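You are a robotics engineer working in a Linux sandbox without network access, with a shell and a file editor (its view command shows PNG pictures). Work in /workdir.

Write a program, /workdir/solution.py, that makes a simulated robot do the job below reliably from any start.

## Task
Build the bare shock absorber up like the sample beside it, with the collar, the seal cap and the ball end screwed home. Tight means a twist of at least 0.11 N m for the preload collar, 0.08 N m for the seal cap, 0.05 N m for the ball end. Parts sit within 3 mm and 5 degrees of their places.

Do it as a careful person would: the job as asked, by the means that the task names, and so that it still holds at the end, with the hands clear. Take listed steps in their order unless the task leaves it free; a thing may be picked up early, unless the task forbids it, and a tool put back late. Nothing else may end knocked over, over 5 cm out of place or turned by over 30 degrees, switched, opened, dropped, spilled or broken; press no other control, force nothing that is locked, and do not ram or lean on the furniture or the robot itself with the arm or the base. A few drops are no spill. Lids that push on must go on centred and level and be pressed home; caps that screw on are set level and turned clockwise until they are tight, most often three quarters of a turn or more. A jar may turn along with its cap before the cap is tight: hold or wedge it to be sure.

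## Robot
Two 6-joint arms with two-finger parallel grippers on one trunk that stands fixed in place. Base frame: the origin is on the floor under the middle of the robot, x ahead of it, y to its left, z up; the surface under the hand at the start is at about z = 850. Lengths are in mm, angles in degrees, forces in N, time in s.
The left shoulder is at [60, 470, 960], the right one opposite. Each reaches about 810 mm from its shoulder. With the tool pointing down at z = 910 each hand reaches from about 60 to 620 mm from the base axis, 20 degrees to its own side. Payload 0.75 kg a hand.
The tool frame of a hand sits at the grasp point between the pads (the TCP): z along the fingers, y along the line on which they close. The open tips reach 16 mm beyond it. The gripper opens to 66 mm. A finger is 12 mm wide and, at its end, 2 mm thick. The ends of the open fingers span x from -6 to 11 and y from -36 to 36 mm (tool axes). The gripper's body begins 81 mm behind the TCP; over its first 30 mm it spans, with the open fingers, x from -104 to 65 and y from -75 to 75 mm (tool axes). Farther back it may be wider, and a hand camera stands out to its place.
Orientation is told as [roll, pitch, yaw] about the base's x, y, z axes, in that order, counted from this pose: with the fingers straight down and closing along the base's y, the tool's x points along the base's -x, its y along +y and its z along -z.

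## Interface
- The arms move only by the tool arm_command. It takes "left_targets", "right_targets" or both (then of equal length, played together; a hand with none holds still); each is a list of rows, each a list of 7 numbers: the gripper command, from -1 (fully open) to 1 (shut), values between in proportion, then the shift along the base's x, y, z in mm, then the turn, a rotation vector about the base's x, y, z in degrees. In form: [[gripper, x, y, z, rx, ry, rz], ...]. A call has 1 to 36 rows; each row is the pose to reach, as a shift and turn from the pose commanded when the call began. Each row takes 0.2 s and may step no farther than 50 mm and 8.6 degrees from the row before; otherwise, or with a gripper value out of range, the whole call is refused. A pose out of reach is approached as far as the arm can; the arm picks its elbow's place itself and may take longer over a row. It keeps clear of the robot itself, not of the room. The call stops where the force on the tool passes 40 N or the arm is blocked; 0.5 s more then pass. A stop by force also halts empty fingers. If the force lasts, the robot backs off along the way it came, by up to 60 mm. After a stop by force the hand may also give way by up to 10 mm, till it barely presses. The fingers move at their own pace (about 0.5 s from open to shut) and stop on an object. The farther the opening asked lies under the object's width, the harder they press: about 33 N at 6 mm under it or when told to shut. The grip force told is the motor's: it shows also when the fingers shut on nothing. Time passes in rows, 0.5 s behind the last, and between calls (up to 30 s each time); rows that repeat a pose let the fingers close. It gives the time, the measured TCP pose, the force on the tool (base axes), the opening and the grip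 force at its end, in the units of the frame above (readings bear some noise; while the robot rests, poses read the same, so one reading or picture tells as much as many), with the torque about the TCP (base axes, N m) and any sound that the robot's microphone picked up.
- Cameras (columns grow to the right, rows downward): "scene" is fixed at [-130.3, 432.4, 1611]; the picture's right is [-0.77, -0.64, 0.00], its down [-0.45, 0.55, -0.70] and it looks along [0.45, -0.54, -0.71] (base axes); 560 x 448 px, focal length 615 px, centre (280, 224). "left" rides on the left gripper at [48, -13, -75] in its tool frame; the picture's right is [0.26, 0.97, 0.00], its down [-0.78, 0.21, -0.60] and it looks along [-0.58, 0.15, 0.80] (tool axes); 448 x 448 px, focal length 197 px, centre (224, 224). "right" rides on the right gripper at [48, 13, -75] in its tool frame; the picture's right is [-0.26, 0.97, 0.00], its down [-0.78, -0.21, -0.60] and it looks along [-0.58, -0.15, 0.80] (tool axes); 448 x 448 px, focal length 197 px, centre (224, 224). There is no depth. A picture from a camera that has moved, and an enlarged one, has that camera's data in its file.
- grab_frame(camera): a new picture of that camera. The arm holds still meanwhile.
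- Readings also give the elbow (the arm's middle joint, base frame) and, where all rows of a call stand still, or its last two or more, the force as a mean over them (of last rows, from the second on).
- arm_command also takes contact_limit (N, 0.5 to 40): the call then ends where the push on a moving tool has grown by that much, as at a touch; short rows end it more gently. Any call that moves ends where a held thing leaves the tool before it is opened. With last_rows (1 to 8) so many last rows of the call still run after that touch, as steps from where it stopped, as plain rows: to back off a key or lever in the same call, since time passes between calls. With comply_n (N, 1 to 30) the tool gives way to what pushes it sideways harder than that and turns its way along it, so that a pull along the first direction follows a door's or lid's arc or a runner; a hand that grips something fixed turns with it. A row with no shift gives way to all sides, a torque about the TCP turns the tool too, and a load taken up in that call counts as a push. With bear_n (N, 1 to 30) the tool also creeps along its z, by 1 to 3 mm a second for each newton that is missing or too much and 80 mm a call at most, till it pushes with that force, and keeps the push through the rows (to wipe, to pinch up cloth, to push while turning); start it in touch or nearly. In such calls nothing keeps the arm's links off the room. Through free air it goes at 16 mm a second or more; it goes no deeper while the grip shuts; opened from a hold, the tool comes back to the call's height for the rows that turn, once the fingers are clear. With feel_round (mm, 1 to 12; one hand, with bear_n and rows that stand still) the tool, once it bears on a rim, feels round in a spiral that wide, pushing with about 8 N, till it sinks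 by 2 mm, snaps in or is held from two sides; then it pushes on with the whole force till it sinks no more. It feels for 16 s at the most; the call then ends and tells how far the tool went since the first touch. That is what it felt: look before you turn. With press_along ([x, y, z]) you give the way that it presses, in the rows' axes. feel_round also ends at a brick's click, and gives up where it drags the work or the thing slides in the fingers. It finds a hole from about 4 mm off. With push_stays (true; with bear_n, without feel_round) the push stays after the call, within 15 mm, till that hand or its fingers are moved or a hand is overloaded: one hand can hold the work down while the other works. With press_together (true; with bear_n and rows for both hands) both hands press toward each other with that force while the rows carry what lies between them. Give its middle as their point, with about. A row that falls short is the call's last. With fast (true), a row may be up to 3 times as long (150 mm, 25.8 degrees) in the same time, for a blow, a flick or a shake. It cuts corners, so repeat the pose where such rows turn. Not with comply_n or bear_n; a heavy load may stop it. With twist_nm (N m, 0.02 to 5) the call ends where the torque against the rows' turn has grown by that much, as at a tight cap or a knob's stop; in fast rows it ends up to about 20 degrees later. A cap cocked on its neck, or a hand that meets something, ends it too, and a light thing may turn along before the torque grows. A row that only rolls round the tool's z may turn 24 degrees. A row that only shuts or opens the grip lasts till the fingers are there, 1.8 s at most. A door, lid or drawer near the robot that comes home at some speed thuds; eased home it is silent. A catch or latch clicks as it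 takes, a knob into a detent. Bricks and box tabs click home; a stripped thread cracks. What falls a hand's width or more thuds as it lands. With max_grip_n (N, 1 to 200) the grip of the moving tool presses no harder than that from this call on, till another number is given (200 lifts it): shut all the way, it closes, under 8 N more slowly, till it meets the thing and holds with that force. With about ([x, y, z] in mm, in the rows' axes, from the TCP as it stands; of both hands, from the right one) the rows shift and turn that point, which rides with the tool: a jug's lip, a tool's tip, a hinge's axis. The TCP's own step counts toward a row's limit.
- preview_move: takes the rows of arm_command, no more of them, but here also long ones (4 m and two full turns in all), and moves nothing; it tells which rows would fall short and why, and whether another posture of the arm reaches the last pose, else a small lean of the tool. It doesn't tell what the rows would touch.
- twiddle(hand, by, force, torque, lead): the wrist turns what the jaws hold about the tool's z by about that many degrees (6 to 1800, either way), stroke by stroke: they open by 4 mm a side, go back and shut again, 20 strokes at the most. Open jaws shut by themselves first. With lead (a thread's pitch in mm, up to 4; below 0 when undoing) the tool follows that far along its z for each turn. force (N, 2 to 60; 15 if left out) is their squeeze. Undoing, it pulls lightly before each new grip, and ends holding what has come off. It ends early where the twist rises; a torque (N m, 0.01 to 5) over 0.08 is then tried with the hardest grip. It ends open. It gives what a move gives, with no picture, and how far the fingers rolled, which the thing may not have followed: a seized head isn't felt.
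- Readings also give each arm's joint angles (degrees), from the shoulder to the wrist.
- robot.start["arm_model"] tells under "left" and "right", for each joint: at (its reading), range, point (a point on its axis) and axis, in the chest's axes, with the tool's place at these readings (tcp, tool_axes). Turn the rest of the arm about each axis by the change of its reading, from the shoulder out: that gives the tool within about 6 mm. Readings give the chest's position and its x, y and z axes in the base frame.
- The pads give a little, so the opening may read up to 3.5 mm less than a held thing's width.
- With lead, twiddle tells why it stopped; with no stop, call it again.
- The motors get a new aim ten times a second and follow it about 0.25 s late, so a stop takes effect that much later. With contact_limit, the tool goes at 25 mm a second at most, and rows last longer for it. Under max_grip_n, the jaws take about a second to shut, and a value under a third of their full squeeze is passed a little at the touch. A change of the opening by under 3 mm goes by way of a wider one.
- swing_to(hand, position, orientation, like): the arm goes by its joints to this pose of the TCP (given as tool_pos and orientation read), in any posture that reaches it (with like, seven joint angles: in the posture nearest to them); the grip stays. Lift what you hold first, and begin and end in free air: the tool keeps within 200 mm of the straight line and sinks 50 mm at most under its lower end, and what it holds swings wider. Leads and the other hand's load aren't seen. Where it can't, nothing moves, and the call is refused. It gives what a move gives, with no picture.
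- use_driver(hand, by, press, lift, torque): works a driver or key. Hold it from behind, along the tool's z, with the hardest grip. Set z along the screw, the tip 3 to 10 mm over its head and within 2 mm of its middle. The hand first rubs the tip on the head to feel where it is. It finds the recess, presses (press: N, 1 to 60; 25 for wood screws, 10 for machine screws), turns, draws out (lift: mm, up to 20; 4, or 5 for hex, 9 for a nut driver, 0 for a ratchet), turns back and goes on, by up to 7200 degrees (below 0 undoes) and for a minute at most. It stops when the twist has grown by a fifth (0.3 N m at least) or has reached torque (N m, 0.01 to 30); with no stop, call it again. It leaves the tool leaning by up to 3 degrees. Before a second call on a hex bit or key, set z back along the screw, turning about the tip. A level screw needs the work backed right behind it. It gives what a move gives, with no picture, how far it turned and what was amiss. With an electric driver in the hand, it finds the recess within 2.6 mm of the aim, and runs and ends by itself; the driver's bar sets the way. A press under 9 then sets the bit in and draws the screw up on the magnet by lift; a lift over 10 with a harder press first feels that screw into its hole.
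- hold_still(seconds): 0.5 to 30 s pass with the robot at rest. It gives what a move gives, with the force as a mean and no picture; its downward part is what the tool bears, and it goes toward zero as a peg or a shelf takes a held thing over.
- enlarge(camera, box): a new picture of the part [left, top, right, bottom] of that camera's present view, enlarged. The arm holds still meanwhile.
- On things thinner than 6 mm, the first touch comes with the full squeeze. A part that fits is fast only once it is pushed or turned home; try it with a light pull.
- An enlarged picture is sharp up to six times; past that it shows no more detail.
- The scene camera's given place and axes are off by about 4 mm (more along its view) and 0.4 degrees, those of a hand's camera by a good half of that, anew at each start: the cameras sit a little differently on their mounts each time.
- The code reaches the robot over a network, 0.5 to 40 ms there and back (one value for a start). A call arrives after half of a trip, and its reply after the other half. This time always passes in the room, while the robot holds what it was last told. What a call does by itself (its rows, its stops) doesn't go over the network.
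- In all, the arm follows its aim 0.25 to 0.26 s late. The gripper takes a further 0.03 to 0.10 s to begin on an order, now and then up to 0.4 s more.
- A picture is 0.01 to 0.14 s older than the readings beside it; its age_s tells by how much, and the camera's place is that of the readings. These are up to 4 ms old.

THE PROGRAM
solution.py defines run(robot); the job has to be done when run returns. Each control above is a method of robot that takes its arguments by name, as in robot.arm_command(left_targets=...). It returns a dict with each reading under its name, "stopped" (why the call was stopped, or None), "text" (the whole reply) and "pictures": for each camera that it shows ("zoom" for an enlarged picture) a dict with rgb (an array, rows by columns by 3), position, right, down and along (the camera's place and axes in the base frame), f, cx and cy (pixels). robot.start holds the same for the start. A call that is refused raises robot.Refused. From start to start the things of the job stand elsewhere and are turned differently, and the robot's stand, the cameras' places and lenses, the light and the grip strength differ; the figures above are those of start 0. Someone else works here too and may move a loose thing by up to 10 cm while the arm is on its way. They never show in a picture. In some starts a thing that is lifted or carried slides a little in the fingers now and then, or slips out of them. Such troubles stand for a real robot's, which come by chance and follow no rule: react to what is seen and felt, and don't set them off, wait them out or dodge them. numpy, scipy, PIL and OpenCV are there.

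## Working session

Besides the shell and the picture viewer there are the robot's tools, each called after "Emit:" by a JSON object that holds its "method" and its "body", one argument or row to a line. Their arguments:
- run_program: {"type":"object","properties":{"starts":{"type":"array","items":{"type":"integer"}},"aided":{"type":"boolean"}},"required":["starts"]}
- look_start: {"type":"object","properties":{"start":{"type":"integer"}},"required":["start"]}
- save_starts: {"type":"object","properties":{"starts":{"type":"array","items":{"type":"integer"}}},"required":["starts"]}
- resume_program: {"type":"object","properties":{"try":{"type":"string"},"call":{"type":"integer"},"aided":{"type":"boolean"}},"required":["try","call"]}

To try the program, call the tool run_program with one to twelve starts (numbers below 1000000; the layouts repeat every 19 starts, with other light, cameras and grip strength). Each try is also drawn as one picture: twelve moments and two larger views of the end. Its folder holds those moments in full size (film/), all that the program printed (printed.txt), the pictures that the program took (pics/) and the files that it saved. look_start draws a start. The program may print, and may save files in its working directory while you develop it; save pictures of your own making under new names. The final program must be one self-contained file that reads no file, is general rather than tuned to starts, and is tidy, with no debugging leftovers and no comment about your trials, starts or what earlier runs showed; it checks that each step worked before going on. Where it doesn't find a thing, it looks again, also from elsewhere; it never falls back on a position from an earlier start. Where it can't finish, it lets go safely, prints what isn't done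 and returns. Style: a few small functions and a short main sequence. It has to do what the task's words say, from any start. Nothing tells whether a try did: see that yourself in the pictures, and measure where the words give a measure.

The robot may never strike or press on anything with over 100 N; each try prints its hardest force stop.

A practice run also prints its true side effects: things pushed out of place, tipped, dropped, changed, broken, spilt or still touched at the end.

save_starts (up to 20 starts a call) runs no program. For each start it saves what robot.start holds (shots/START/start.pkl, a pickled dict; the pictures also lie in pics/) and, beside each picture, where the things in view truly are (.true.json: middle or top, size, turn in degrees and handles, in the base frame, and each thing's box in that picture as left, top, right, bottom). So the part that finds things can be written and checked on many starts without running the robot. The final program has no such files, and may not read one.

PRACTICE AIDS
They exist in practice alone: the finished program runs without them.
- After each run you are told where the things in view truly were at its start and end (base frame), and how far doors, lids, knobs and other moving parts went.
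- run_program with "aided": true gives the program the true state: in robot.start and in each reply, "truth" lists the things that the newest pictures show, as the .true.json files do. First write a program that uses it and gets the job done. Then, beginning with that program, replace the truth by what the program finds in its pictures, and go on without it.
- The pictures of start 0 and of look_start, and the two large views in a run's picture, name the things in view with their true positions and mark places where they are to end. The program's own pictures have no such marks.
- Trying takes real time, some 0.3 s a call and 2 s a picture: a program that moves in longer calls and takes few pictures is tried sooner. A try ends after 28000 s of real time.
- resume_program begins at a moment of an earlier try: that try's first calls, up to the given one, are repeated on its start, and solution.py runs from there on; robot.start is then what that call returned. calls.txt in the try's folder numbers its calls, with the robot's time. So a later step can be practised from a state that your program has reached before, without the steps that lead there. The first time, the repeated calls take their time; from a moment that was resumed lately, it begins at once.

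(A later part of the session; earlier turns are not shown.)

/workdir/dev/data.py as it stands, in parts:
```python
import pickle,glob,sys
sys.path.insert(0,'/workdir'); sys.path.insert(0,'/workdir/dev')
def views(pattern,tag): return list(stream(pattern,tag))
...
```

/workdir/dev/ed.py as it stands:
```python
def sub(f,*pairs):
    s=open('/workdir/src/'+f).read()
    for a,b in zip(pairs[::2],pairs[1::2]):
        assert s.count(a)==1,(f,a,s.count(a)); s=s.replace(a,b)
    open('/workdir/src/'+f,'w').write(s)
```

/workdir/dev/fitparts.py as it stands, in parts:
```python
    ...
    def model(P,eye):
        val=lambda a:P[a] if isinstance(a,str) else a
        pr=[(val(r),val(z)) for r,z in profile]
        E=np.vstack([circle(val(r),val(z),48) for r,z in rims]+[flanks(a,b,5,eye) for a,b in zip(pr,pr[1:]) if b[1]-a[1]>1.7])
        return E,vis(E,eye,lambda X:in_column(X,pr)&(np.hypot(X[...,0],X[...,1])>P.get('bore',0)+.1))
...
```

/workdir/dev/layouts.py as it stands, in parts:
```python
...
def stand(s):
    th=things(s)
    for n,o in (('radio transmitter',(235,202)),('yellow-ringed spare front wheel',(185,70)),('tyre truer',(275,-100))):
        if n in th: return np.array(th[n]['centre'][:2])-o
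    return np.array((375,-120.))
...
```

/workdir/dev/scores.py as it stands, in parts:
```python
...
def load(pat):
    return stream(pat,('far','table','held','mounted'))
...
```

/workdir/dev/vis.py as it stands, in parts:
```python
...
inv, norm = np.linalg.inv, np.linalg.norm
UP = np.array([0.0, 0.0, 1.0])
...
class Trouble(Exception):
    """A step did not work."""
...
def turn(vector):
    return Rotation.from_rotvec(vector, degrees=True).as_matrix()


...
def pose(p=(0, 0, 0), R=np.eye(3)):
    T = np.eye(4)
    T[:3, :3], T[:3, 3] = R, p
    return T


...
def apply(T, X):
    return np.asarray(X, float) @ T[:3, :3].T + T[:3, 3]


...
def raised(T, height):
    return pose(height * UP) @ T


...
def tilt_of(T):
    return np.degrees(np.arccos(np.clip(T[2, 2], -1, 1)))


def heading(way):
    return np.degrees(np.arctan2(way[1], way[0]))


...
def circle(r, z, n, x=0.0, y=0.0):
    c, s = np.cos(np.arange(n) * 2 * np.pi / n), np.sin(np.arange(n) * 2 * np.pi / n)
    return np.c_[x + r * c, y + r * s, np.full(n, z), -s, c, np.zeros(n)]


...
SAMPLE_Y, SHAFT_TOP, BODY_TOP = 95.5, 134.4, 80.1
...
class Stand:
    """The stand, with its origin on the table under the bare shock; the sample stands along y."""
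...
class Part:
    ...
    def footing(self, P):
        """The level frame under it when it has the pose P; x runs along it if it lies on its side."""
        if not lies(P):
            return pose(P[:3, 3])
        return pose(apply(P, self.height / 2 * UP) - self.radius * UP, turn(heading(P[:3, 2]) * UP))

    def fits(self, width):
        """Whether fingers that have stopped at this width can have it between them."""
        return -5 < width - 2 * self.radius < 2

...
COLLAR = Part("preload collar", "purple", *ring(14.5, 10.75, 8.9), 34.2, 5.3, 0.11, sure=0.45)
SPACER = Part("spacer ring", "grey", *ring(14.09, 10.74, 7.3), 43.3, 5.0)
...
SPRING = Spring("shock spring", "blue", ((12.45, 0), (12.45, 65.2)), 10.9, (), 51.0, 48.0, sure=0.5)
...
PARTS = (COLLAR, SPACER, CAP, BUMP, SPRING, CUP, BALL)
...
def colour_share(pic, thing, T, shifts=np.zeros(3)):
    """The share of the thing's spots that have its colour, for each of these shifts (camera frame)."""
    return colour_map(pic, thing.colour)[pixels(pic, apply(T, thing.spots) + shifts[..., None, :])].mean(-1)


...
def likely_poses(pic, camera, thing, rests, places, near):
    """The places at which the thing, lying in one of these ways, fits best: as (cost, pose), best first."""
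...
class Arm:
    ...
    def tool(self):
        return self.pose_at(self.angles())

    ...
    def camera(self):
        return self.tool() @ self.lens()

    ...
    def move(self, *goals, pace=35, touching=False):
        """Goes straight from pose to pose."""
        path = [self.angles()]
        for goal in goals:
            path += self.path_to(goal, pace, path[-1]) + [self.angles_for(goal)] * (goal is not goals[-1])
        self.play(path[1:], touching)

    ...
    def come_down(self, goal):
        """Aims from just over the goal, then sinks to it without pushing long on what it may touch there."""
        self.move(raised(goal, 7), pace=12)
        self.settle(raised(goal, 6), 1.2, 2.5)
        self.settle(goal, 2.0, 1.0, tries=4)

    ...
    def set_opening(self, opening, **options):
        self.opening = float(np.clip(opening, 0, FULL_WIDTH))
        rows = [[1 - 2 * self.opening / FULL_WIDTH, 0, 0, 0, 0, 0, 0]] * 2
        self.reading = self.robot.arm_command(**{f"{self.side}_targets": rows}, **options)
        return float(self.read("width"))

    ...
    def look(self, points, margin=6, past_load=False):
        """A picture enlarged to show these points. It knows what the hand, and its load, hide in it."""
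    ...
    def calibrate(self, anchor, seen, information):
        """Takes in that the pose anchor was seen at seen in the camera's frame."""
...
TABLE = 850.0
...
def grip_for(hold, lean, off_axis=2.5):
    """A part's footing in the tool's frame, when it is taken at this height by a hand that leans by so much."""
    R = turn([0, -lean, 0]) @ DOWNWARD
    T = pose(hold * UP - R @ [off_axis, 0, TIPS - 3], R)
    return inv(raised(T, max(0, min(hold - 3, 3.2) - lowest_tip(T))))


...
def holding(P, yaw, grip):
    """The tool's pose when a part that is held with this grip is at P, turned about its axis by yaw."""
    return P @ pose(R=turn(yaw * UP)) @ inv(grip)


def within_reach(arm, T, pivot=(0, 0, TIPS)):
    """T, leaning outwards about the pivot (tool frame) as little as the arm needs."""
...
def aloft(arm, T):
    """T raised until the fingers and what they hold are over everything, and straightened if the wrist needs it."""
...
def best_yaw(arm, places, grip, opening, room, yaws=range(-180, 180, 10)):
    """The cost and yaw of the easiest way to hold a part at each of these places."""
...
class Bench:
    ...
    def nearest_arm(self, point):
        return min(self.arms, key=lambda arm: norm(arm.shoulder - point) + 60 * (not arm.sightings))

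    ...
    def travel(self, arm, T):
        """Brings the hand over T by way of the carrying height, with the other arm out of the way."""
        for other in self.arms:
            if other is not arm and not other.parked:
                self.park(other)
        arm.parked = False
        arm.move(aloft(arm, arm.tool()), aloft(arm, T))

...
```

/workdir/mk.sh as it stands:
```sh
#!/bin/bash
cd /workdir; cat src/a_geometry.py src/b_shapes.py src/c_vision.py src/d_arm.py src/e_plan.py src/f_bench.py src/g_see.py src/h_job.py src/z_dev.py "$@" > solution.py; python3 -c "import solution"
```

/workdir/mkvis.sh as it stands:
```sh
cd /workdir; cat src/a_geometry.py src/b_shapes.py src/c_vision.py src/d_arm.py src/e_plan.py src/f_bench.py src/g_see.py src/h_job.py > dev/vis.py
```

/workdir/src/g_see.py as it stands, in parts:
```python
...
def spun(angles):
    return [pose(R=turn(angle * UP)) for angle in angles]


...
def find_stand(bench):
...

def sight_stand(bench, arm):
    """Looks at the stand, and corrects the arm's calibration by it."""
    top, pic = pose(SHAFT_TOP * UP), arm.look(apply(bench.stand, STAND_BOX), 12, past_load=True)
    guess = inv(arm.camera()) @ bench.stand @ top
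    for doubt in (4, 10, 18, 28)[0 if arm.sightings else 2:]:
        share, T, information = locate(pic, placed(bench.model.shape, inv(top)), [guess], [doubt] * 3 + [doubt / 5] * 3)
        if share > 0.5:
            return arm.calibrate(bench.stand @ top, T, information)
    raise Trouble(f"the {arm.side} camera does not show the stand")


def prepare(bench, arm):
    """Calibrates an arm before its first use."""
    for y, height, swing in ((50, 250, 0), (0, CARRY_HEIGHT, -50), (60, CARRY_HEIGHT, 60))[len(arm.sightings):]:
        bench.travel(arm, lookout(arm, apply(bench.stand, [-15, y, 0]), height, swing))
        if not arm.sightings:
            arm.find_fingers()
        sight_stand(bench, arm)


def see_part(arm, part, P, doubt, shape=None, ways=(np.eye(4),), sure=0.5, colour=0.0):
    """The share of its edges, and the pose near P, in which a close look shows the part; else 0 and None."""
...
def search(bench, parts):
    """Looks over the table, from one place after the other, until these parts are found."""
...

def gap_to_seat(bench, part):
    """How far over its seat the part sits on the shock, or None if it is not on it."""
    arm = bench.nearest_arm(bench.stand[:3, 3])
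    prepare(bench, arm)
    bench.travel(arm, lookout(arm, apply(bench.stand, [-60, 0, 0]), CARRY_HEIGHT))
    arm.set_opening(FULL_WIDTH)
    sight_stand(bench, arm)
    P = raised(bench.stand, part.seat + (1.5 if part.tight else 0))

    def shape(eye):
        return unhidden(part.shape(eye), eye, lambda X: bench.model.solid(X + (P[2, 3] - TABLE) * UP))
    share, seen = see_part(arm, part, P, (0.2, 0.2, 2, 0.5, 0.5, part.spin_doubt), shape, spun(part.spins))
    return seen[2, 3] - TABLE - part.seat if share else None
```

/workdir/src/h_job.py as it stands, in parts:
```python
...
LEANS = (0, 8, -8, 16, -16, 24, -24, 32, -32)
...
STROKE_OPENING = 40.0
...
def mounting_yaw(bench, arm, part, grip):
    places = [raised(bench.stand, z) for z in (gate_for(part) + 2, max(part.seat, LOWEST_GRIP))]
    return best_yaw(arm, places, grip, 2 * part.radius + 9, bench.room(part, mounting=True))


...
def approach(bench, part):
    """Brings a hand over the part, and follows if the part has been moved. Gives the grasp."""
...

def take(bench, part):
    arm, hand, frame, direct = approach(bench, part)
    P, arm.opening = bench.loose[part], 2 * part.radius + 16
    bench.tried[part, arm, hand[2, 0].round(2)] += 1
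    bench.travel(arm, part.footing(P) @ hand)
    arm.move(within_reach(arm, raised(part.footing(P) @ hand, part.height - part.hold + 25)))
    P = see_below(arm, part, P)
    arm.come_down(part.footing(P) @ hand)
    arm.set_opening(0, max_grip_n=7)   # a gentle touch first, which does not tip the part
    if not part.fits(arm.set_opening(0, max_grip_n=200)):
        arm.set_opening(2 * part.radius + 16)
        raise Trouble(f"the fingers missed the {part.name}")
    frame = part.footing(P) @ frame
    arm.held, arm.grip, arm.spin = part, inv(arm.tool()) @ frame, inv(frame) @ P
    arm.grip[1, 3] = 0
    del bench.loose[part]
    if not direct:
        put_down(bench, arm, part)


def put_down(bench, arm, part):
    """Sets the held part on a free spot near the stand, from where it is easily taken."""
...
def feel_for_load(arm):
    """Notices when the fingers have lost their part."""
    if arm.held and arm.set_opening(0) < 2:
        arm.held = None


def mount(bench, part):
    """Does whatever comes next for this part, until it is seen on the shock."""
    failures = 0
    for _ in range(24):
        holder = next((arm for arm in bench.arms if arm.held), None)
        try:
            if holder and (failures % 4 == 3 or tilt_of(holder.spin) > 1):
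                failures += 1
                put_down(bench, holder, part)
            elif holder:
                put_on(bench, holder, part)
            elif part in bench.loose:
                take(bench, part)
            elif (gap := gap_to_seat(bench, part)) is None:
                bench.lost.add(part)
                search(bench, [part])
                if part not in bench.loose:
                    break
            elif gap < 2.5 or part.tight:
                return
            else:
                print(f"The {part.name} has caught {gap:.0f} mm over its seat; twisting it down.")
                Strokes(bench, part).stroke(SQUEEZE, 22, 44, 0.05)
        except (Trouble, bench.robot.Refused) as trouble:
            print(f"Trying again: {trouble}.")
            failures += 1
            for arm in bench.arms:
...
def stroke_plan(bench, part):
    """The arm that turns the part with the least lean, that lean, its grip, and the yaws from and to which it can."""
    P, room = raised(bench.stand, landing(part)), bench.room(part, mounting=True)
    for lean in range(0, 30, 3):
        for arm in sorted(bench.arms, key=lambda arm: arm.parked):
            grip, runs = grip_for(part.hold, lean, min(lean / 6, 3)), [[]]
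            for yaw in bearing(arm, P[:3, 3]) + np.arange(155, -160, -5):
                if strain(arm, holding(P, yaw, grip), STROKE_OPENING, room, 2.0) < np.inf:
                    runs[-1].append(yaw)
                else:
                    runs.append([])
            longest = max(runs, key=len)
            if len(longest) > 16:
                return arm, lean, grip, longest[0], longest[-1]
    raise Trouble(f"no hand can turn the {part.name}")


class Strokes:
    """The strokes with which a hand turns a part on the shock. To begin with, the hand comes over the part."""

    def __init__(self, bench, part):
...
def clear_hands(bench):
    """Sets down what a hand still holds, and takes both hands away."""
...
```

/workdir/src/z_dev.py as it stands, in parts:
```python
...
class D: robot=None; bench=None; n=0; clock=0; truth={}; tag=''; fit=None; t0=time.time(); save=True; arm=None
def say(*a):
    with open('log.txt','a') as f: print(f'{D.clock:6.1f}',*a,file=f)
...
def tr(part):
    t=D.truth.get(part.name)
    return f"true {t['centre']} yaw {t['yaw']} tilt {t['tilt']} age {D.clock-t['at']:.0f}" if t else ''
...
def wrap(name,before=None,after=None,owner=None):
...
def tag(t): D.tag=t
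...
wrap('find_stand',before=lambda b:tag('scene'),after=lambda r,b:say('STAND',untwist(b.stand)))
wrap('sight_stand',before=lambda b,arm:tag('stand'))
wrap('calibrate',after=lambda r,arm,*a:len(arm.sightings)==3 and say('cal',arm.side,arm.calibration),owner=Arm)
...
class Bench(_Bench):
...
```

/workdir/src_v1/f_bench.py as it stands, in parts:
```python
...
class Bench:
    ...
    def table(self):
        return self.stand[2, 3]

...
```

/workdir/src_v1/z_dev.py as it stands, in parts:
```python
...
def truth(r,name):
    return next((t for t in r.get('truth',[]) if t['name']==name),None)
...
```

```bash
cd /workdir; cp -r src src_bak37; cat > /tmp/e.py <<'E'
import sys; sys.path.insert(0,'/workdir/dev')
from ed import sub
sub('g_see.py',
'''def sight_stand(bench, arm):
    """Looks at the stand, and corrects the arm's calibration by it."""
''','''def see_stand(bench, arm):
    """Looks at the stand, and corrects the arm's calibration by it. Tells whether it showed."""
''',
'''            return arm.calibrate(bench.stand @ top, T, information)
    raise Trouble(f"the {arm.side} camera does not show the stand")
''','''            arm.calibrate(bench.stand @ top, T, information)
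            return True
    return False


def sight_stand(bench, arm):
    """Calibrates the arm by the stand; from farther back, if the hand hides too much of it."""
    if not see_stand(bench, arm):
        here = arm.tool()
        arm.move(aloft(arm, here @ pose([-60, 0, 0])))
        if not see_stand(bench, arm):
            raise Trouble(f"the {arm.side} camera does not show the stand")
        arm.move(aloft(arm, here))
''',
'''def gap_to_seat(bench, part):
    """How far over its seat the part sits on the shock, or None if it is not on it."""
    arm = bench.nearest_arm(bench.stand[:3, 3])
''','''def view_shock(bench):
    """Takes a hand to where it has a good view of the shock. Gives its arm."""
    arm = bench.nearest_arm(bench.stand[:3, 3])
''',
'''    P = raised(bench.stand, part.seat + (1.5 if part.tight else 0))
''','''    return arm


def gap_to_seat(bench, part):
    """How far over its seat the part sits on the shock, or None if it is not there."""
    arm, P = view_shock(bench), raised(bench.stand, part.seat + (1.5 if part.tight else 0))
''',
'''    return seen[2, 3] - TABLE - part.seat if share else None
''','''    return seen[2, 3] - TABLE - part.seat if share else None


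def see_caught(bench, part):
    """The pose in which the part hangs askew, high on the shock, or None."""
    arm, places = view_shock(bench), apply(bench.stand, np.mgrid[-6:7, -6:7, part.seat + 6:SHAFT_TOP].reshape(3, -1).T)
    askew = [pose(R=turn(tilt * way)) for tilt in (6, 22) for way in circle(1, 0, 8)[:, :3]]
    for _, guess in likely_poses(arm.look(places, 25), arm.camera(), part, askew, places, 2.5)[:2]:
        share, P = see_part(arm, part, guess, (2, 2, 3, 8, 8, part.spin_doubt), ways=spun(part.spins), colour=0.44)
        if share:
            return P
    return None
''')
sub('h_job.py',
'''def take(bench, part):
''','''def grasp(arm, part, P, frame):
    """Shuts the fingers on the part, which has the pose P and is then placed by this frame."""
    arm.set_opening(0, max_grip_n=7)   # a gentle touch first, which does not tip the part
    if not part.fits(arm.set_opening(0, max_grip_n=200)):
        arm.set_opening(2 * part.radius + 16)
        raise Trouble(f"the fingers missed the {part.name}")
    arm.held, arm.grip, arm.spin = part, inv(arm.tool()) @ frame, inv(frame) @ P
    arm.grip[1, 3] = 0


def take(bench, part):
''',
'''    arm.set_opening(0, max_grip_n=7)   # a gentle touch first, which does not tip the part
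    if not part.fits(arm.set_opening(0, max_grip_n=200)):
        arm.set_opening(2 * part.radius + 16)
        raise Trouble(f"the fingers missed the {part.name}")
    frame = part.footing(P) @ frame
    arm.held, arm.grip, arm.spin = part, inv(arm.tool()) @ frame, inv(frame) @ P
    arm.grip[1, 3] = 0
    del bench.loose[part]
    if not direct:
        put_down(bench, arm, part)
''','''    grasp(arm, part, P, part.footing(P) @ frame)
    del bench.loose[part]
    if not direct:
        put_down(bench, arm, part)


def lift_off(bench, part, P):
    """Takes a part that has caught askew on the shock back to the table."""
    place, room, options = pose(apply(P, part.height / 2 * UP) - part.height / 2 * UP), bench.room(part, mounting=True), []
    yaws = heading(P[:3, 2]) + np.array([0, 20, -20, 180, 160, 200])   # the pads take it across its slant
    for arm, lean in product(bench.arms, LEANS):
        grip = grip_for(part.hold, lean)
        cost, yaw = best_yaw(arm, [place], grip, STROKE_OPENING, room, yaws)
        options.append((cost + (lean / 8) ** 2, arm, place @ pose(R=turn(yaw * UP)), grip))
    cost, arm, frame, grip = min(options, key=lambda option: option[0])
    if cost == np.inf:
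        raise Trouble(f"no hand gets at the {part.name}")
    prepare(bench, arm)
    arm.opening = STROKE_OPENING
    bench.travel(arm, frame @ inv(grip))
    sight_stand(bench, arm)
    arm.come_down(frame @ inv(grip))
    grasp(arm, part, P, frame)
    put_down(bench, arm, part)
''',
'''                bench.lost.add(part)
                search(bench, [part])
                if part not in bench.loose:
                    break
''','''                if not recover(bench, part):
                    break
''',
'''def mount(bench, part):
''','''def recover(bench, part):
    """Looks for a part that has gone missing, on the table and then on the shock. Tells whether it turned up."""
    bench.lost.add(part)
    search(bench, [part])
    if part not in bench.loose and (P := see_caught(bench, part)) is not None:
        lift_off(bench, part, P)
    return part in bench.loose


def mount(bench, part):
''')
sub('z_dev.py',"wrap('sight_stand',before=lambda b,arm:tag('stand'))","wrap('see_stand',before=lambda b,arm:tag('stand'))\nwrap('see_caught',before=lambda b,p:say('CAUGHT?',p.name),after=lambda r,b,p:say('CAUGHT',None if r is None else (apply(r,p.height/2*UP),'head %.0f tilt %.0f'%(heading(r[:3,2]),tilt_of(r))),tr(p)))")
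E
python /tmp/e.py
cat > src/exp11.py <<'E'


def drop_over(bench,part,rng):
    while not any(a.held for a in bench.arms): take(bench,part)
    arm=next(a for a in bench.arms if a.held); yaw=mounting_yaw(bench,arm,part,arm.grip)[1]
    off=rng.uniform(2,6)*circle(1,0,12)[rng.integers(12),:3]
    T=within_reach(arm,holding(pose(off)@raised(bench.stand,rng.choice([140,172])),yaw,arm.grip),arm.grip[:3,3])
    bench.travel(arm,T); sight_stand(bench,arm); arm.move(T); arm.set_opening(2*part.radius+9); arm.held=None
def _run(robot):
    bench=Bench(robot); find_stand(bench); search(bench,PARTS)
    rng=np.random.default_rng(int(abs(robot.start['left_tool_pos'][0])*10))
    arm=view_shock(bench); here=arm.tool()
    for part in (COLLAR,SPACER,SPRING):
        print(part.name,'false?',see_caught(bench,part) is not None)
        for k in range(3):
            try:
                drop_over(bench,part,rng); gap=gap_to_seat(bench,part); t=dict(D.truth[part.name])
                print(part.name,'dropped',t['centre'],t['tilt'],'gap',gap and round(gap,1))
                if gap is not None: bench.model.mounted.append(part); break
                P=see_caught(bench,part)
                if P is None: print('  not seen'); break
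                print('  seen',apply(P,part.height/2*UP).round(),round(tilt_of(P))); lift_off(bench,part,P)
                approach(bench,part); t=D.truth[part.name]; print('  lifted off ->',t['centre'],t['tilt'])
            except Trouble as e:
                print('  trouble',e)
                for a in bench.arms: feel_for_load(a)
                break
    clear_hands(bench)
E
./mk.sh src/exp11.py
```

```text
(no output)
```

Emit:
{"method": "run_program", "body": {
  "starts": [4023,4024,4030,4031,4033],
  "aided": true
}}

```text
start 4023: the program ran to its end; ended at 639 s after 444 calls; force stops 0; side effects: none; picture: runs/038_start4023/film.png
truly, at the start (base frame, mm): bump stop middle [320.0, 44.0, 855.0], turned 24.0 degrees; spacer ring middle [366.0, 216.0, 854.0], turned 7.0 degrees; shock spring middle [347.0, -110.0, 882.0], turned -43.0 degrees; spring cup middle [325.0, 133.0, 856.0], turned -15.0 degrees; preload collar middle [443.0, 49.0, 854.0], turned 83.0 degrees; seal cap middle [498.0, 244.0, 856.0], turned -156.0 degrees; ball end middle [427.0, -81.0, 864.0], turned -175.0 degrees; steering wheel middle [566.0, 156.0, 1002.0], turned to 0.0 degrees (shut 0.0, open 35.0); steering trim knob middle [607.0, 168.0, 1043.0], turned to -0.0 degrees (shut -90.0, open 90.0); transmitter power switch middle [607.0, 217.0, 1042.0], slid to 0.0 (shut 0.0, open 8.0); truing lever middle [626.0, -97.0, 1005.0], turned to -0.0 degrees (shut 0.0, open 28.0); radio transmitter middle [610.0, 182.0, 966.0], turned -90.0 degrees; yellow-ringed spare front wheel middle [560.0, 50.0, 867.0], turned -90.0 degrees; truer switch middle [594.0, -46.0, 890.0], slid to 0.0 (shut 0.0, open 12.0); truer arbor middle [633.0, -120.0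, 920.0], turned to -0.0 degrees (shut 0.0, open 360.0)
truly, at the end (base frame, mm): bump stop middle [320.0, 44.0, 855.0], turned 24.0 degrees; spacer ring middle [376.0, -190.0, 854.0], turned 14.0 degrees; shock spring middle [375.0, -20.0, 916.0], turned -38.0 degrees; spring cup middle [325.0, 133.0, 856.0], turned -15.0 degrees; preload collar middle [287.0, -144.0, 854.0], turned 44.0 degrees; seal cap middle [498.0, 244.0, 856.0], turned -156.0 degrees; ball end middle [427.0, -81.0, 864.0], turned -175.0 degrees; battery pack middle [556.0, 603.0, 869.0], turned -90.0 degrees; transmitter power switch middle [607.0, 217.0, 1042.0], slid to 0.0 (shut 0.0, open 8.0)
truly, parts that move: steering wheel turns from 0 (shut) to 35 (open) degrees: 0 at the start, 0 to 0 on the way, 0 at the end; steering trim knob turns from -90 (shut) to 90 (open) degrees: -0 at the start, -0 to -0 on the way, -0 at the end; transmitter power switch slides from 0 (shut) to 8 (open) mm: 0 at the start, 0 to 0 on the way, 0 at the end; truing lever turns from 0 (shut) to 28 (open) degrees: -0 at the start, -0 to -0 on the way, -0 at the end; truer switch slides from 0 (shut) to 12 (open) mm: 0 at the start, 0 to 0 on the way, 0 at the end; truer arbor turns from 0 (shut) to 360 (open) degrees: -0 at the start, -0 to -0 on the way, -0 at the end; throttle trigger turns from 0 (shut) to 24 (open) degrees: -0 at the start, -0 to -0 on the way, -0 at the end
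preload collar false? False
preload collar dropped [373.0, -21.0, 930.0] 25 gap None
  seen [372. -31. 928.] 25
  lifted off -> [287.0, -144.0, 854.0] 0
preload collar dropped [376.0, -22.0, 929.0] 26 gap None
  seen [379. -31. 920.] 23
  lifted off -> [287.0, -143.0, 854.0] 0
preload collar dropped [376.0, -22.0, 929.0] 24 gap None
  seen [375. -31. 926.] 25
  lifted off -> [287.0, -144.0, 854.0] 0
spacer ring false? False
spacer ring dropped [376.0, -20.0, 928.0] 19 gap None
  seen [375. -29. 926.] 19
  lifted off -> [376.0, -191.0, 854.0] 0
spacer ring dropped [377.0, -19.0, 928.0] 26 gap None
  seen [375. -28. 927.] 25
  lifted off -> [377.0, -189.0, 854.0] 0
spacer ring dropped [376.0, -19.0, 929.0] 26 gap None
  seen [375. -28. 927.] 25
  lifted off -> [376.0, -190.0, 854.0] 0
shock spring false? False
shock spring dropped [370.0, -25.0, 961.0] 6 gap None
  seen [367. -34. 962.] 6
  lifted off -> [288.0, -53.0, 882.0] 0
shock spring dropped [375.0, -20.0, 916.0] 0 gap -2.5

start 4024: the program ran to its end; ended at 554 s after 369 calls; force stops 0; side effects: none; picture: runs/038_start4024/film.png
truly, at the start (base frame, mm): bump stop middle [298.0, -103.0, 855.0], turned 63.0 degrees; spacer ring middle [251.0, -198.0, 854.0], turned 88.0 degrees; shock spring middle [397.0, -178.0, 882.0], turned -12.0 degrees; spring cup middle [390.0, -250.0, 856.0], turned 83.0 degrees; preload collar middle [385.0, -333.0, 854.0], turned 157.0 degrees; seal cap middle [327.0, -352.0, 856.0], turned 68.0 degrees; ball end middle [252.0, -325.0, 864.0], turned -86.0 degrees; pack C connector middle [506.0, 339.0, 879.0], turned to -0.0 degrees (shut 0.0, open 40.0); battery pack middle [507.0, 353.0, 869.0], turned -90.0 degrees; truing lever middle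 [575.0, -347.0, 1005.0], turned to -0.0 degrees (shut 0.0, open 28.0); hex driver middle [439.0, 717.0, 859.0], turned 1.0 degrees; pliers handle middle [239.0, 742.0, 858.0], turned to 0.0 degrees (shut 0.0, open 32.0); steering wheel middle [515.0, -94.0, 1002.0], turned to 0.0 degrees (shut 0.0, open 35.0); pliers middle [246.0, 773.0, 857.0], turned -153.0 degrees; pack D connector middle [606.0, 339.0, 879.0], turned to -0.0 degrees (shut 0.0, open 40.0); steering trim knob middle [557.0, -82.0, 1043.0], turned to -0.0 degrees (shut -90.0, open 90.0)
truly, at the end (base frame, mm): bump stop middle [298.0, -103.0, 855.0], turned 63.0 degrees; spacer ring middle [235.0, -439.0, 854.0], turned 131.0 degrees; shock spring middle [325.0, -270.0, 916.0], turned -134.0 degrees; spring cup middle [390.0, -250.0, 856.0], turned 83.0 degrees; preload collar middle [281.0, -394.0, 854.0], turned -118.0 degrees; seal cap middle [327.0, -352.0, 856.0], turned 68.0 degrees; ball end middle [252.0, -325.0, 864.0], turned -86.0 degrees; truing lever middle [575.0, -347.0, 1005.0], turned to -0.0 degrees (shut 0.0, open 28.0); pack C connector middle [506.0, 339.0, 879.0], turned to -0.0 degrees (shut 0.0, open 40.0); battery pack middle [507.0, 353.0, 869.0], turned -90.0 degrees; truer arbor middle [583.0, -370.0, 920.0], turned to -0.0 degrees (shut 0.0, open 360.0); hex driver middle [439.0, 717.0, 859.0], turned 1.0 degrees; sanding block middle [540.0, -565.0, 865.0], turned 0.0 degrees; pliers handle middle [239.0, 742.0, 858.0], turned to 0.0 degrees (shut 0.0, open 32.0); pliers middle [246.0, 773.0, 857.0], turned -153.0 degrees; tyre truer middle [600.0, -370.0, 910.0], turned -90.0 degrees
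truly, parts that move: pack C connector turns from 0 (shut) to 40 (open) degrees: -0 at the start, -0 to -0 on the way, -0 at the end; truing lever turns from 0 (shut) to 28 (open) degrees: -0 at the start, -0 to -0 on the way, -0 at the end; pliers handle turns from 0 (shut) to 32 (open) degrees: 0 at the start, 0 to 0 on the way, 0 at the end; steering wheel turns from 0 (shut) to 35 (open) degrees: 0 at the start, 0 to 0 on the way, 0 at the end; pack D connector turns from 0 (shut) to 40 (open) degrees: -0 at the start, -0 to -0 on the way, -0 at the end; steering trim knob turns from -90 (shut) to 90 (open) degrees: -0 at the start, -0 to -0 on the way, -0 at the end; truer arbor turns from 0 (shut) to 360 (open) degrees: -0 at the start, -0 to -0 on the way, -0 at the end; truer switch slides from 0 (shut) to 12 (open) mm: 0 at the start, 0 to 0 on the way, 0 at the end
preload collar false? False
preload collar dropped [326.0, -268.0, 930.0] 25 gap None
  seen [ 334. -269.  925.] 24
  lifted off -> [277.0, -396.0, 854.0] 0
preload collar dropped [325.0, -268.0, 929.0] 25 gap None
  seen [ 330. -269.  929.] 24
  lifted off -> [281.0, -394.0, 854.0] 0
preload collar dropped [323.0, -270.0, 929.0] 25 gap None
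  seen [ 330. -272.  927.] 27
  lifted off -> [281.0, -394.0, 854.0] 0
spacer ring false? False
spacer ring dropped [324.0, -271.0, 928.0] 20 gap None
  seen [ 332. -273.  925.] 27
  lifted off -> [236.0, -209.0, 854.0] 0
spacer ring dropped [323.0, -269.0, 929.0] 26 gap None
  seen [ 329. -271.  928.] 24
  lifted off -> [235.0, -214.0, 854.0] 0
spacer ring dropped [325.0, -272.0, 928.0] 25 gap None
  seen [ 331. -273.  927.] 25
  lifted off -> [235.0, -439.0, 854.0] 0
shock spring false? False
shock spring dropped [325.0, -270.0, 916.0] 0 gap -5.8

start 4030: the program ran to its end; ended at 272 s after 173 calls; force stops 0; side effects: none; picture: runs/038_start4030/film.png
truly, at the start (base frame, mm): bump stop middle [258.0, -80.0, 855.0], turned 163.0 degrees; spacer ring middle [257.0, 258.0, 854.0], turned 47.0 degrees; shock spring middle [430.0, 164.0, 882.0], turned -54.0 degrees; spring cup middle [347.0, 25.0, 856.0], turned -132.0 degrees; preload collar middle [346.0, -62.0, 854.0], turned -23.0 degrees; seal cap middle [350.0, 365.0, 856.0], turned 43.0 degrees; ball end middle [227.0, -26.0, 864.0], turned -144.0 degrees; steering wheel middle [516.0, 306.0, 1002.0], turned to 0.0 degrees (shut 0.0, open 35.0); steering trim knob middle [557.0, 318.0, 1043.0], turned to -0.0 degrees (shut -90.0, open 90.0); transmitter power switch middle [557.0, 367.0, 1042.0], slid to 0.0 (shut 0.0, open 8.0); yellow-ringed spare front wheel middle [510.0, 200.0, 867.0], turned -90.0 degrees; radio transmitter middle [560.0, 332.0, 966.0], turned -90.0 degrees; truing lever middle [576.0, 53.0, 1005.0], turned to -0.0 degrees (shut 0.0, open 28.0); sanding block middle [540.0, -165.0, 865.0], turned 0.0 degrees; truer arbor middle [583.0, 30.0, 920.0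], turned to -0.0 degrees (shut 0.0, open 360.0); tyre truer middle [600.0, 30.0, 910.0], turned -90.0 degrees
truly, at the end (base frame, mm): bump stop middle [258.0, -80.0, 855.0], turned 163.0 degrees; spacer ring middle [325.0, 130.0, 900.0], turned -18.0 degrees; shock spring middle [325.0, 130.0, 937.0], turned 58.0 degrees; spring cup middle [347.0, 25.0, 856.0], turned -132.0 degrees; preload collar middle [325.0, 130.0, 892.0], turned -3.0 degrees; seal cap middle [350.0, 365.0, 856.0], turned 43.0 degrees; ball end middle [227.0, -26.0, 864.0], turned -144.0 degrees; transmitter power switch middle [557.0, 367.0, 1042.0], slid to 0.0 (shut 0.0, open 8.0); steering wheel middle [516.0, 306.0, 1002.0], turned to 0.0 degrees (shut 0.0, open 35.0); steering trim knob middle [557.0, 318.0, 1043.0], turned to -0.0 degrees (shut -90.0, open 90.0); radio transmitter middle [560.0, 332.0, 966.0], turned -90.0 degrees; red charging lead middle [573.0, 535.0, 853.0]; black charging lead middle [576.0, 542.0, 854.0]
truly, parts that move: steering wheel turns from 0 (shut) to 35 (open) degrees: 0 at the start, 0 to 0 on the way, 0 at the end; steering trim knob turns from -90 (shut) to 90 (open) degrees: -0 at the start, -0 to -0 on the way, -0 at the end; transmitter power switch slides from 0 (shut) to 8 (open) mm: 0 at the start, 0 to 0 on the way, 0 at the end; truing lever turns from 0 (shut) to 28 (open) degrees: -0 at the start, -0 to -0 on the way, -0 at the end; truer arbor turns from 0 (shut) to 360 (open) degrees: -0 at the start, -0 to -0 on the way, -0 at the end; truer switch slides from 0 (shut) to 12 (open) mm: 0 at the start, 0 to 0 on the way, 0 at the end; throttle trigger turns from 0 (shut) to 24 (open) degrees: -0 at the start, -0 to -0 on the way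, -0 at the end
preload collar false? False
preload collar dropped [325.0, 128.0, 929.0] 26 gap None
  seen [327. 133. 928.] 27
  lifted off -> [234.0, 142.0, 854.0] 0
preload collar dropped [325.0, 130.0, 892.0] 0 gap 2.9
spacer ring false? False
spacer ring dropped [327.0, 129.0, 929.0] 24 gap -4.1
shock spring false? False
shock spring dropped [325.0, 130.0, 937.0] 0 gap 3.2

start 4031: the program ran to its end; ended at 506 s after 338 calls; force stops 0; side effects: none; picture: runs/038_start4031/film.png
truly, at the start (base frame, mm): bump stop middle [292.0, -98.0, 855.0], turned 8.0 degrees; spacer ring middle [373.0, 449.0, 854.0], turned -94.0 degrees; shock spring middle [250.0, 54.0, 882.0], turned 121.0 degrees; spring cup middle [299.0, 343.0, 856.0], turned -17.0 degrees; preload collar middle [400.0, 158.0, 854.0], turned -31.0 degrees; seal cap middle [381.0, 309.0, 856.0], turned 131.0 degrees; ball end middle [409.0, -56.0, 864.0], turned -71.0 degrees; steering wheel middle [516.0, 306.0, 1002.0], turned to 0.0 degrees (shut 0.0, open 35.0); steering trim knob middle [557.0, 318.0, 1043.0], turned to -0.0 degrees (shut -90.0, open 90.0); transmitter power switch middle [557.0, 367.0, 1042.0], slid to 0.0 (shut 0.0, open 8.0); yellow-ringed spare front wheel middle [510.0, 200.0, 867.0], turned -90.0 degrees; truing lever middle [576.0, 53.0, 1005.0], turned to -0.0 degrees (shut 0.0, open 28.0); radio transmitter middle [560.0, 332.0, 966.0], turned -90.0 degrees; truer switch middle [544.0, 104.0, 890.0], slid to 0.0 (shut 0.0, open 12.0); sanding block middle [540.0, -165.0, 865.0], turned 0.0 degrees; truer arbor middle [583.0, 30.0, 920.0], turned to -0.0 degrees (shut 0.0, open 360.0)
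truly, at the end (base frame, mm): bump stop middle [292.0, -98.0, 855.0], turned 8.0 degrees; spacer ring middle [326.0, 5.0, 854.0], turned 36.0 degrees; shock spring middle [325.0, 130.0, 916.0], turned 171.0 degrees; spring cup middle [299.0, 343.0, 856.0], turned -17.0 degrees; preload collar middle [228.0, 216.0, 854.0], turned -164.0 degrees; seal cap middle [381.0, 309.0, 856.0], turned 131.0 degrees; ball end middle [409.0, -56.0, 864.0], turned -71.0 degrees; transmitter power switch middle [557.0, 367.0, 1042.0], slid to 0.0 (shut 0.0, open 8.0); steering wheel middle [516.0, 306.0, 1002.0], turned to 0.0 degrees (shut 0.0, open 35.0); steering trim knob middle [557.0, 318.0, 1043.0], turned to -0.0 degrees (shut -90.0, open 90.0); radio transmitter middle [560.0, 332.0, 966.0], turned -90.0 degrees
truly, parts that move: steering wheel turns from 0 (shut) to 35 (open) degrees: 0 at the start, 0 to 0 on the way, 0 at the end; steering trim knob turns from -90 (shut) to 90 (open) degrees: -0 at the start, -0 to -0 on the way, -0 at the end; transmitter power switch slides from 0 (shut) to 8 (open) mm: 0 at the start, 0 to 0 on the way, 0 at the end; truing lever turns from 0 (shut) to 28 (open) degrees: -0 at the start, -0 to -0 on the way, -0 at the end; truer switch slides from 0 (shut) to 12 (open) mm: 0 at the start, 0 to 0 on the way, 0 at the end; truer arbor turns from 0 (shut) to 360 (open) degrees: -0 at the start, -0 to -0 on the way, -0 at the end; throttle trigger turns from 0 (shut) to 24 (open) degrees: -0 at the start, -0 to -0 on the way, -0 at the end; pack D connector turns from 0 (shut) to 40 (open) degrees: -0 at the start, -0 to -0 on the way, -0 at the end
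preload collar false? False
preload collar dropped [326.0, 131.0, 929.0] 20 gap None
  seen [321. 127. 927.] 21
  lifted off -> [237.0, 139.0, 854.0] 0
preload collar dropped [324.0, 129.0, 929.0] 19 gap None
  seen [318. 126. 929.] 20
  lifted off -> [235.0, 140.0, 854.0] 0
  trouble the preload collar does not show under the hand
spacer ring false? False
spacer ring dropped [326.0, 129.0, 929.0] 26 gap None
  seen [322. 125. 926.] 26
  lifted off -> [325.0, 9.0, 854.0] 0
spacer ring dropped [324.0, 130.0, 928.0] 22 gap None
  seen [318. 127. 927.] 21
  lifted off -> [326.0, 4.0, 854.0] 0
spacer ring dropped [324.0, 129.0, 928.0] 21 gap None
  seen [318. 126. 927.] 21
  lifted off -> [326.0, 5.0, 854.0] 0
shock spring false? False
shock spring dropped [325.0, 130.0, 916.0] 0 gap -1.7

start 4033: the program ran to its end; ended at 238 s after 140 calls; force stops 0; side effects: none; picture: runs/038_start4033/film.png
truly, at the start (base frame, mm): bump stop middle [370.0, 137.0, 855.0], turned 58.0 degrees; spacer ring middle [515.0, 176.0, 854.0], turned -62.0 degrees; shock spring middle [461.0, -78.0, 882.0], turned -45.0 degrees; spring cup middle [358.0, 342.0, 856.0], turned 78.0 degrees; preload collar middle [553.0, 18.0, 854.0], turned 127.0 degrees; seal cap middle [505.0, 222.0, 856.0], turned -178.0 degrees; ball end middle [349.0, 15.0, 864.0], turned -39.0 degrees; steering wheel middle [616.0, 206.0, 1002.0], turned to 0.0 degrees (shut 0.0, open 35.0); steering trim knob middle [657.0, 218.0, 1043.0], turned to -0.0 degrees (shut -90.0, open 90.0); transmitter power switch middle [657.0, 267.0, 1042.0], slid to 0.0 (shut 0.0, open 8.0); yellow-ringed spare front wheel middle [610.0, 100.0, 867.0], turned -90.0 degrees; truing lever middle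 [676.0, -47.0, 1005.0], turned to -0.0 degrees (shut 0.0, open 28.0); radio transmitter middle [660.0, 232.0, 966.0], turned -90.0 degrees
truly, at the end (base frame, mm): bump stop middle [370.0, 137.0, 855.0], turned 58.0 degrees; spacer ring middle [425.0, 30.0, 900.0], turned 0.0 degrees; shock spring middle [426.0, 30.0, 937.0], turned -37.0 degrees; spring cup middle [358.0, 342.0, 856.0], turned 78.0 degrees; preload collar middle [425.0, 30.0, 892.0], turned -165.0 degrees; seal cap middle [505.0, 222.0, 856.0], turned -178.0 degrees; ball end middle [349.0, 15.0, 864.0], turned -39.0 degrees; transmitter power switch middle [657.0, 267.0, 1042.0], slid to 0.0 (shut 0.0, open 8.0)
truly, parts that move: steering wheel turns from 0 (shut) to 35 (open) degrees: 0 at the start, 0 to 0 on the way, 0 at the end; steering trim knob turns from -90 (shut) to 90 (open) degrees: -0 at the start, -0 to -0 on the way, -0 at the end; transmitter power switch slides from 0 (shut) to 8 (open) mm: 0 at the start, 0 to 0 on the way, 0 at the end; truing lever turns from 0 (shut) to 28 (open) degrees: -0 at the start, -0 to -0 on the way, -0 at the end; truer switch slides from 0 (shut) to 12 (open) mm: 0 at the start, 0 to 0 on the way, 0 at the end; truer arbor turns from 0 (shut) to 360 (open) degrees: -0 at the start, -0 to -0 on the way, -0 at the end; throttle trigger turns from 0 (shut) to 24 (open) degrees: -0 at the start, -0 to -0 on the way, -0 at the end
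preload collar false? False
preload collar dropped [425.0, 30.0, 892.0] 0 gap 2.9
spacer ring false? False
spacer ring dropped [426.0, 32.0, 929.0] 24 gap -4.0
shock spring false? False
shock spring dropped [426.0, 30.0, 937.0] 0 gap 3.4
```

```bash
cd /workdir; bash mkvis.sh; cat runs/0{22,24,31,37}_start*/log.txt | grep " GAP " | grep -v None | python3 -c "
import sys,collections,numpy as np
d=collections.defaultdict(list)
for l in sys.stdin:
    w=l.split(); d[' '.join(w[2:4])].append(float(w[4]))
for k,v in d.items(): print(k,len(v),np.percentile(v,[0,5,50,95,100]).round(1))
"; grep -B2 "GAP spacer" runs/038_start403[03]/log.txt | cut -c10-170; cd dev; cat > seatfp.py <<'E'
from vis import *; import vis,pickle,glob
class FakeArm:
    def __init__(s,d): s.d=d; s.pic=dict(d['pic'])
    def camera(s): return s.d['tool']@s.d['lens']
    def look(s,*a,**k): return s.pic
class B: pass
_l=vis.likeness; L=[]
def lk(pic,shape,T): r=_l(pic,shape,T); L.append((r,pic,T)); return r
vis.likeness=lk
out={}
for f in sorted(glob.glob('/workdir/runs/02[24]_start*/t*.pkl')):
    d=pickle.load(open(f,'rb'))
    if d['tag'] not in('mounted preload collar','mounted spacer ring'): continue
    b=B(); b.stand=d['stand']; b.model=Stand(); b.model.mounted=[COLLAR]; arm=FakeArm(d); vis.view_shock=lambda bench:arm
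    g=gap_to_seat(b,SPACER); r,pic,T=L[-1]
    out.setdefault(d['tag'],[]).append((r,colour_share(pic,SPACER,T),(arm.camera()@T)[2,3]-TABLE-SPACER.seat))
for k,v in out.items(): print(k,len(v)); print(np.percentile(v,[0,10,50,90,100],axis=0).round(2))
E
timeout 500 python seatfp.py
```

```text
preload collar 62 [-0.5 -0.1  2.1  3.8  4.6]
spacer ring 30 [-0.7 -0.7 -0.2  0.7  1.1]
seal cap 59 [-0.6 -0.5  0.1  2.7  2.8]
bump stop 26 [-0.7 -0.6 -0.2  0.7  0.8]
shock spring 26 [-0.1 -0.1  0.3  0.7  0.9]
spring cup 25 [-0.4 -0.4 -0.2  0.2  0.2]
ball end 48 [-0.6  0.   1.6  3.2  3.4]
start4030/log.txt- 220.6  [52] mounted spacer ring share 0.52 off [-0.08 -0.02 -4.14  0.03 -0.21  0.  ] doubt [0.2 0.2 2.  0.5 0.5 0.1]
start4030/log.txt- 220.6     like 0.62 colour 0.19 ok [325.62 135.06 889.16] spin -0 true [327.0, 129.0, 929.0] yaw -8.0 tilt 24 age 0
start4030/log.txt: 220.6 GAP spacer ring -4.1 true [327.0, 129.0, 929.0] yaw -8.0 tilt 24 age 0

start4033/log.txt- 183.9  [43] mounted spacer ring share 0.44 off [-0.08  0.1  -4.01 -0.13 -0.26  0.  ] doubt [0.2 0.2 2.  0.5 0.5 0.1]
start4033/log.txt- 183.9     like 0.63 colour 0.27 ok [422.39  38.9  889.29] spin -2 true [426.0, 32.0, 929.0] yaw -15.0 tilt 24 age 0
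start4033/log.txt: 183.9 GAP spacer ring -4.0 true [426.0, 32.0, 929.0] yaw -15.0 tilt 24 age 0
mounted preload collar 48
[[ 0.55  0.04 -7.32]
 [ 0.62  0.1  -7.18]
 [ 0.65  0.15 -5.18]
 [ 0.66  0.24 -3.93]
 [ 0.68  0.31 -3.41]]
mounted spacer ring 23
[[ 0.85  0.73 -0.73]
 [ 0.87  0.73 -0.61]
 [ 0.9   0.81 -0.33]
 [ 0.91  0.88  0.41]
 [ 0.92  0.92  0.53]]
```

```bash
cd /workdir; ls; wc -l src/*.py; grep -n "def gap_to_seat" -A32 src/g_see.py
```

```text
dev
mk.sh
mkvis.sh
pics
runs
shots
solution.py
solution_027.py
solution_032.py
src
src_bak22
src_bak24
src_bak26
src_bak29
src_bak31
src_bak32
src_bak37
src_v1
start0
   86 src/a_geometry.py
  202 src/b_shapes.py
  165 src/c_vision.py
  246 src/d_arm.py
  119 src/e_plan.py
   37 src/exp1.py
   12 src/exp10.py
   28 src/exp11.py
   25 src/exp2.py
   46 src/exp3.py
   11 src/exp4.py
   29 src/exp5.py
    7 src/exp6.py
   34 src/exp7.py
   53 src/exp8.py
   16 src/exp9.py
   44 src/f_bench.py
  196 src/g_see.py
  355 src/h_job.py
   31 src/run.py
  101 src/z_dev.py
 1843 total
176:def gap_to_seat(bench, part):
177-    """How far over its seat the part sits on the shock, or None if it is not there."""
178-    arm, P = view_shock(bench), raised(bench.stand, part.seat + (1.5 if part.tight else 0))
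179-
180-    def shape(eye):
181-        return unhidden(part.shape(eye), eye, lambda X: bench.model.solid(X + (P[2, 3] - TABLE) * UP))
182-    share, seen = see_part(arm, part, P, (0.2, 0.2, 2, 0.5, 0.5, part.spin_doubt), shape, spun(part.spins))
183-    return seen[2, 3] - TABLE - part.seat if share else None
184-
185-
186-def see_caught(bench, part):
187-    """The pose in which the part hangs askew, high on the shock, or None."""
188-    arm, places = view_shock(bench), apply(bench.stand, np.mgrid[-6:7, -6:7, part.seat + 6:SHAFT_TOP].reshape(3, -1).T)
189-    askew = [pose(R=turn(tilt * way)) for tilt in (6, 22) for way in circle(1, 0, 8)[:, :3]]
190-    for _, guess in likely_poses(arm.look(places, 25), arm.camera(), part, askew, places, 2.5)[:2]:
191-        share, P = see_part(arm, part, guess, (2, 2, 3, 8, 8, part.spin_doubt), ways=spun(part.spins), colour=0.44)
192-        if share:
193-            return P
194-    return None
195-
196-
```

```bash
cd /workdir; python3 - <<'E'
import sys
sys.path.insert(0,'/workdir/dev')
from ed import sub
sub('g_see.py', """    return seen[2, 3] - TABLE - part.seat if share else None
""", """    gap = seen[2, 3] - TABLE - part.seat
    return gap if share and gap > -2 else None
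""")
E
grep -n "def see_part" -A30 src/g_see.py; bash mkvis.sh; cp dev/vis.py solution.py; wc solution.py; awk '{ if (length($0)>124) print FILENAME": "FNR": "length($0) }' solution.py
```

```text
74:def see_part(arm, part, P, doubt, shape=None, ways=(np.eye(4),), sure=0.5, colour=0.0):
75-    """The share of its edges, and the pose near P, in which a close look shows the part; else 0 and None."""
76-    outline = np.vstack([circle(part.radius + 2 * doubt[0], z, 8) for z in (-doubt[2], part.height + doubt[2])])
77-    pic, camera, shape = arm.look(apply(P, outline[:, :3])), arm.camera(), shape or part.shape
78-    share, T, _ = locate(pic, shape, [inv(camera) @ P @ way for way in ways], doubt)
79-    if likeness(pic, shape, T) > sure and colour_share(pic, part, T) >= colour:
80-        return share, camera @ T
81-    return 0, None
82-
83-
84-def recognise(arm, part, P):
85-    """The pose near P in which the part, and nothing else, is seen from afar; or None."""
86-    doubt, ways = (2, 2, 0.4, 0.2, 0.2, part.spin_doubt), spun(part.spins[::2])
87-    if lies(P):
88-        doubt, flip = (2, 2, 2, 6, 6, part.spin_doubt), about(part.height / 2 * UP, turn([180, 0, 0]))
89-        ways += [flip @ way for way in ways]
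90-    return see_part(arm, part, P, doubt, ways=ways, sure=part.sure, colour=0.44)[1]
91-
92-
93-def see_below(arm, part, P):
94-    """Measures, from close by, where the part is under the hand."""
95-    doubt = (2.5, 2.5, 3, 4, 4) if lies(P) else (3, 3, 1.5, 0.2, 0.2)
96-    share, P = see_part(arm, part, P, (*doubt, part.spin_doubt), ways=spun(part.spins[::2]))
97-    if not share:
98-        raise Trouble(f"the {part.name} does not show under the hand")
99-    return P if lies(P) else level(P, P[2, 3])
100-
101-
102-def see_held(arm):
103-    """Measures how the part sits between the fingers."""
104-    part, P = arm.held, arm.tool() @ arm.grip
 1414  8566 64790 solution.py
```

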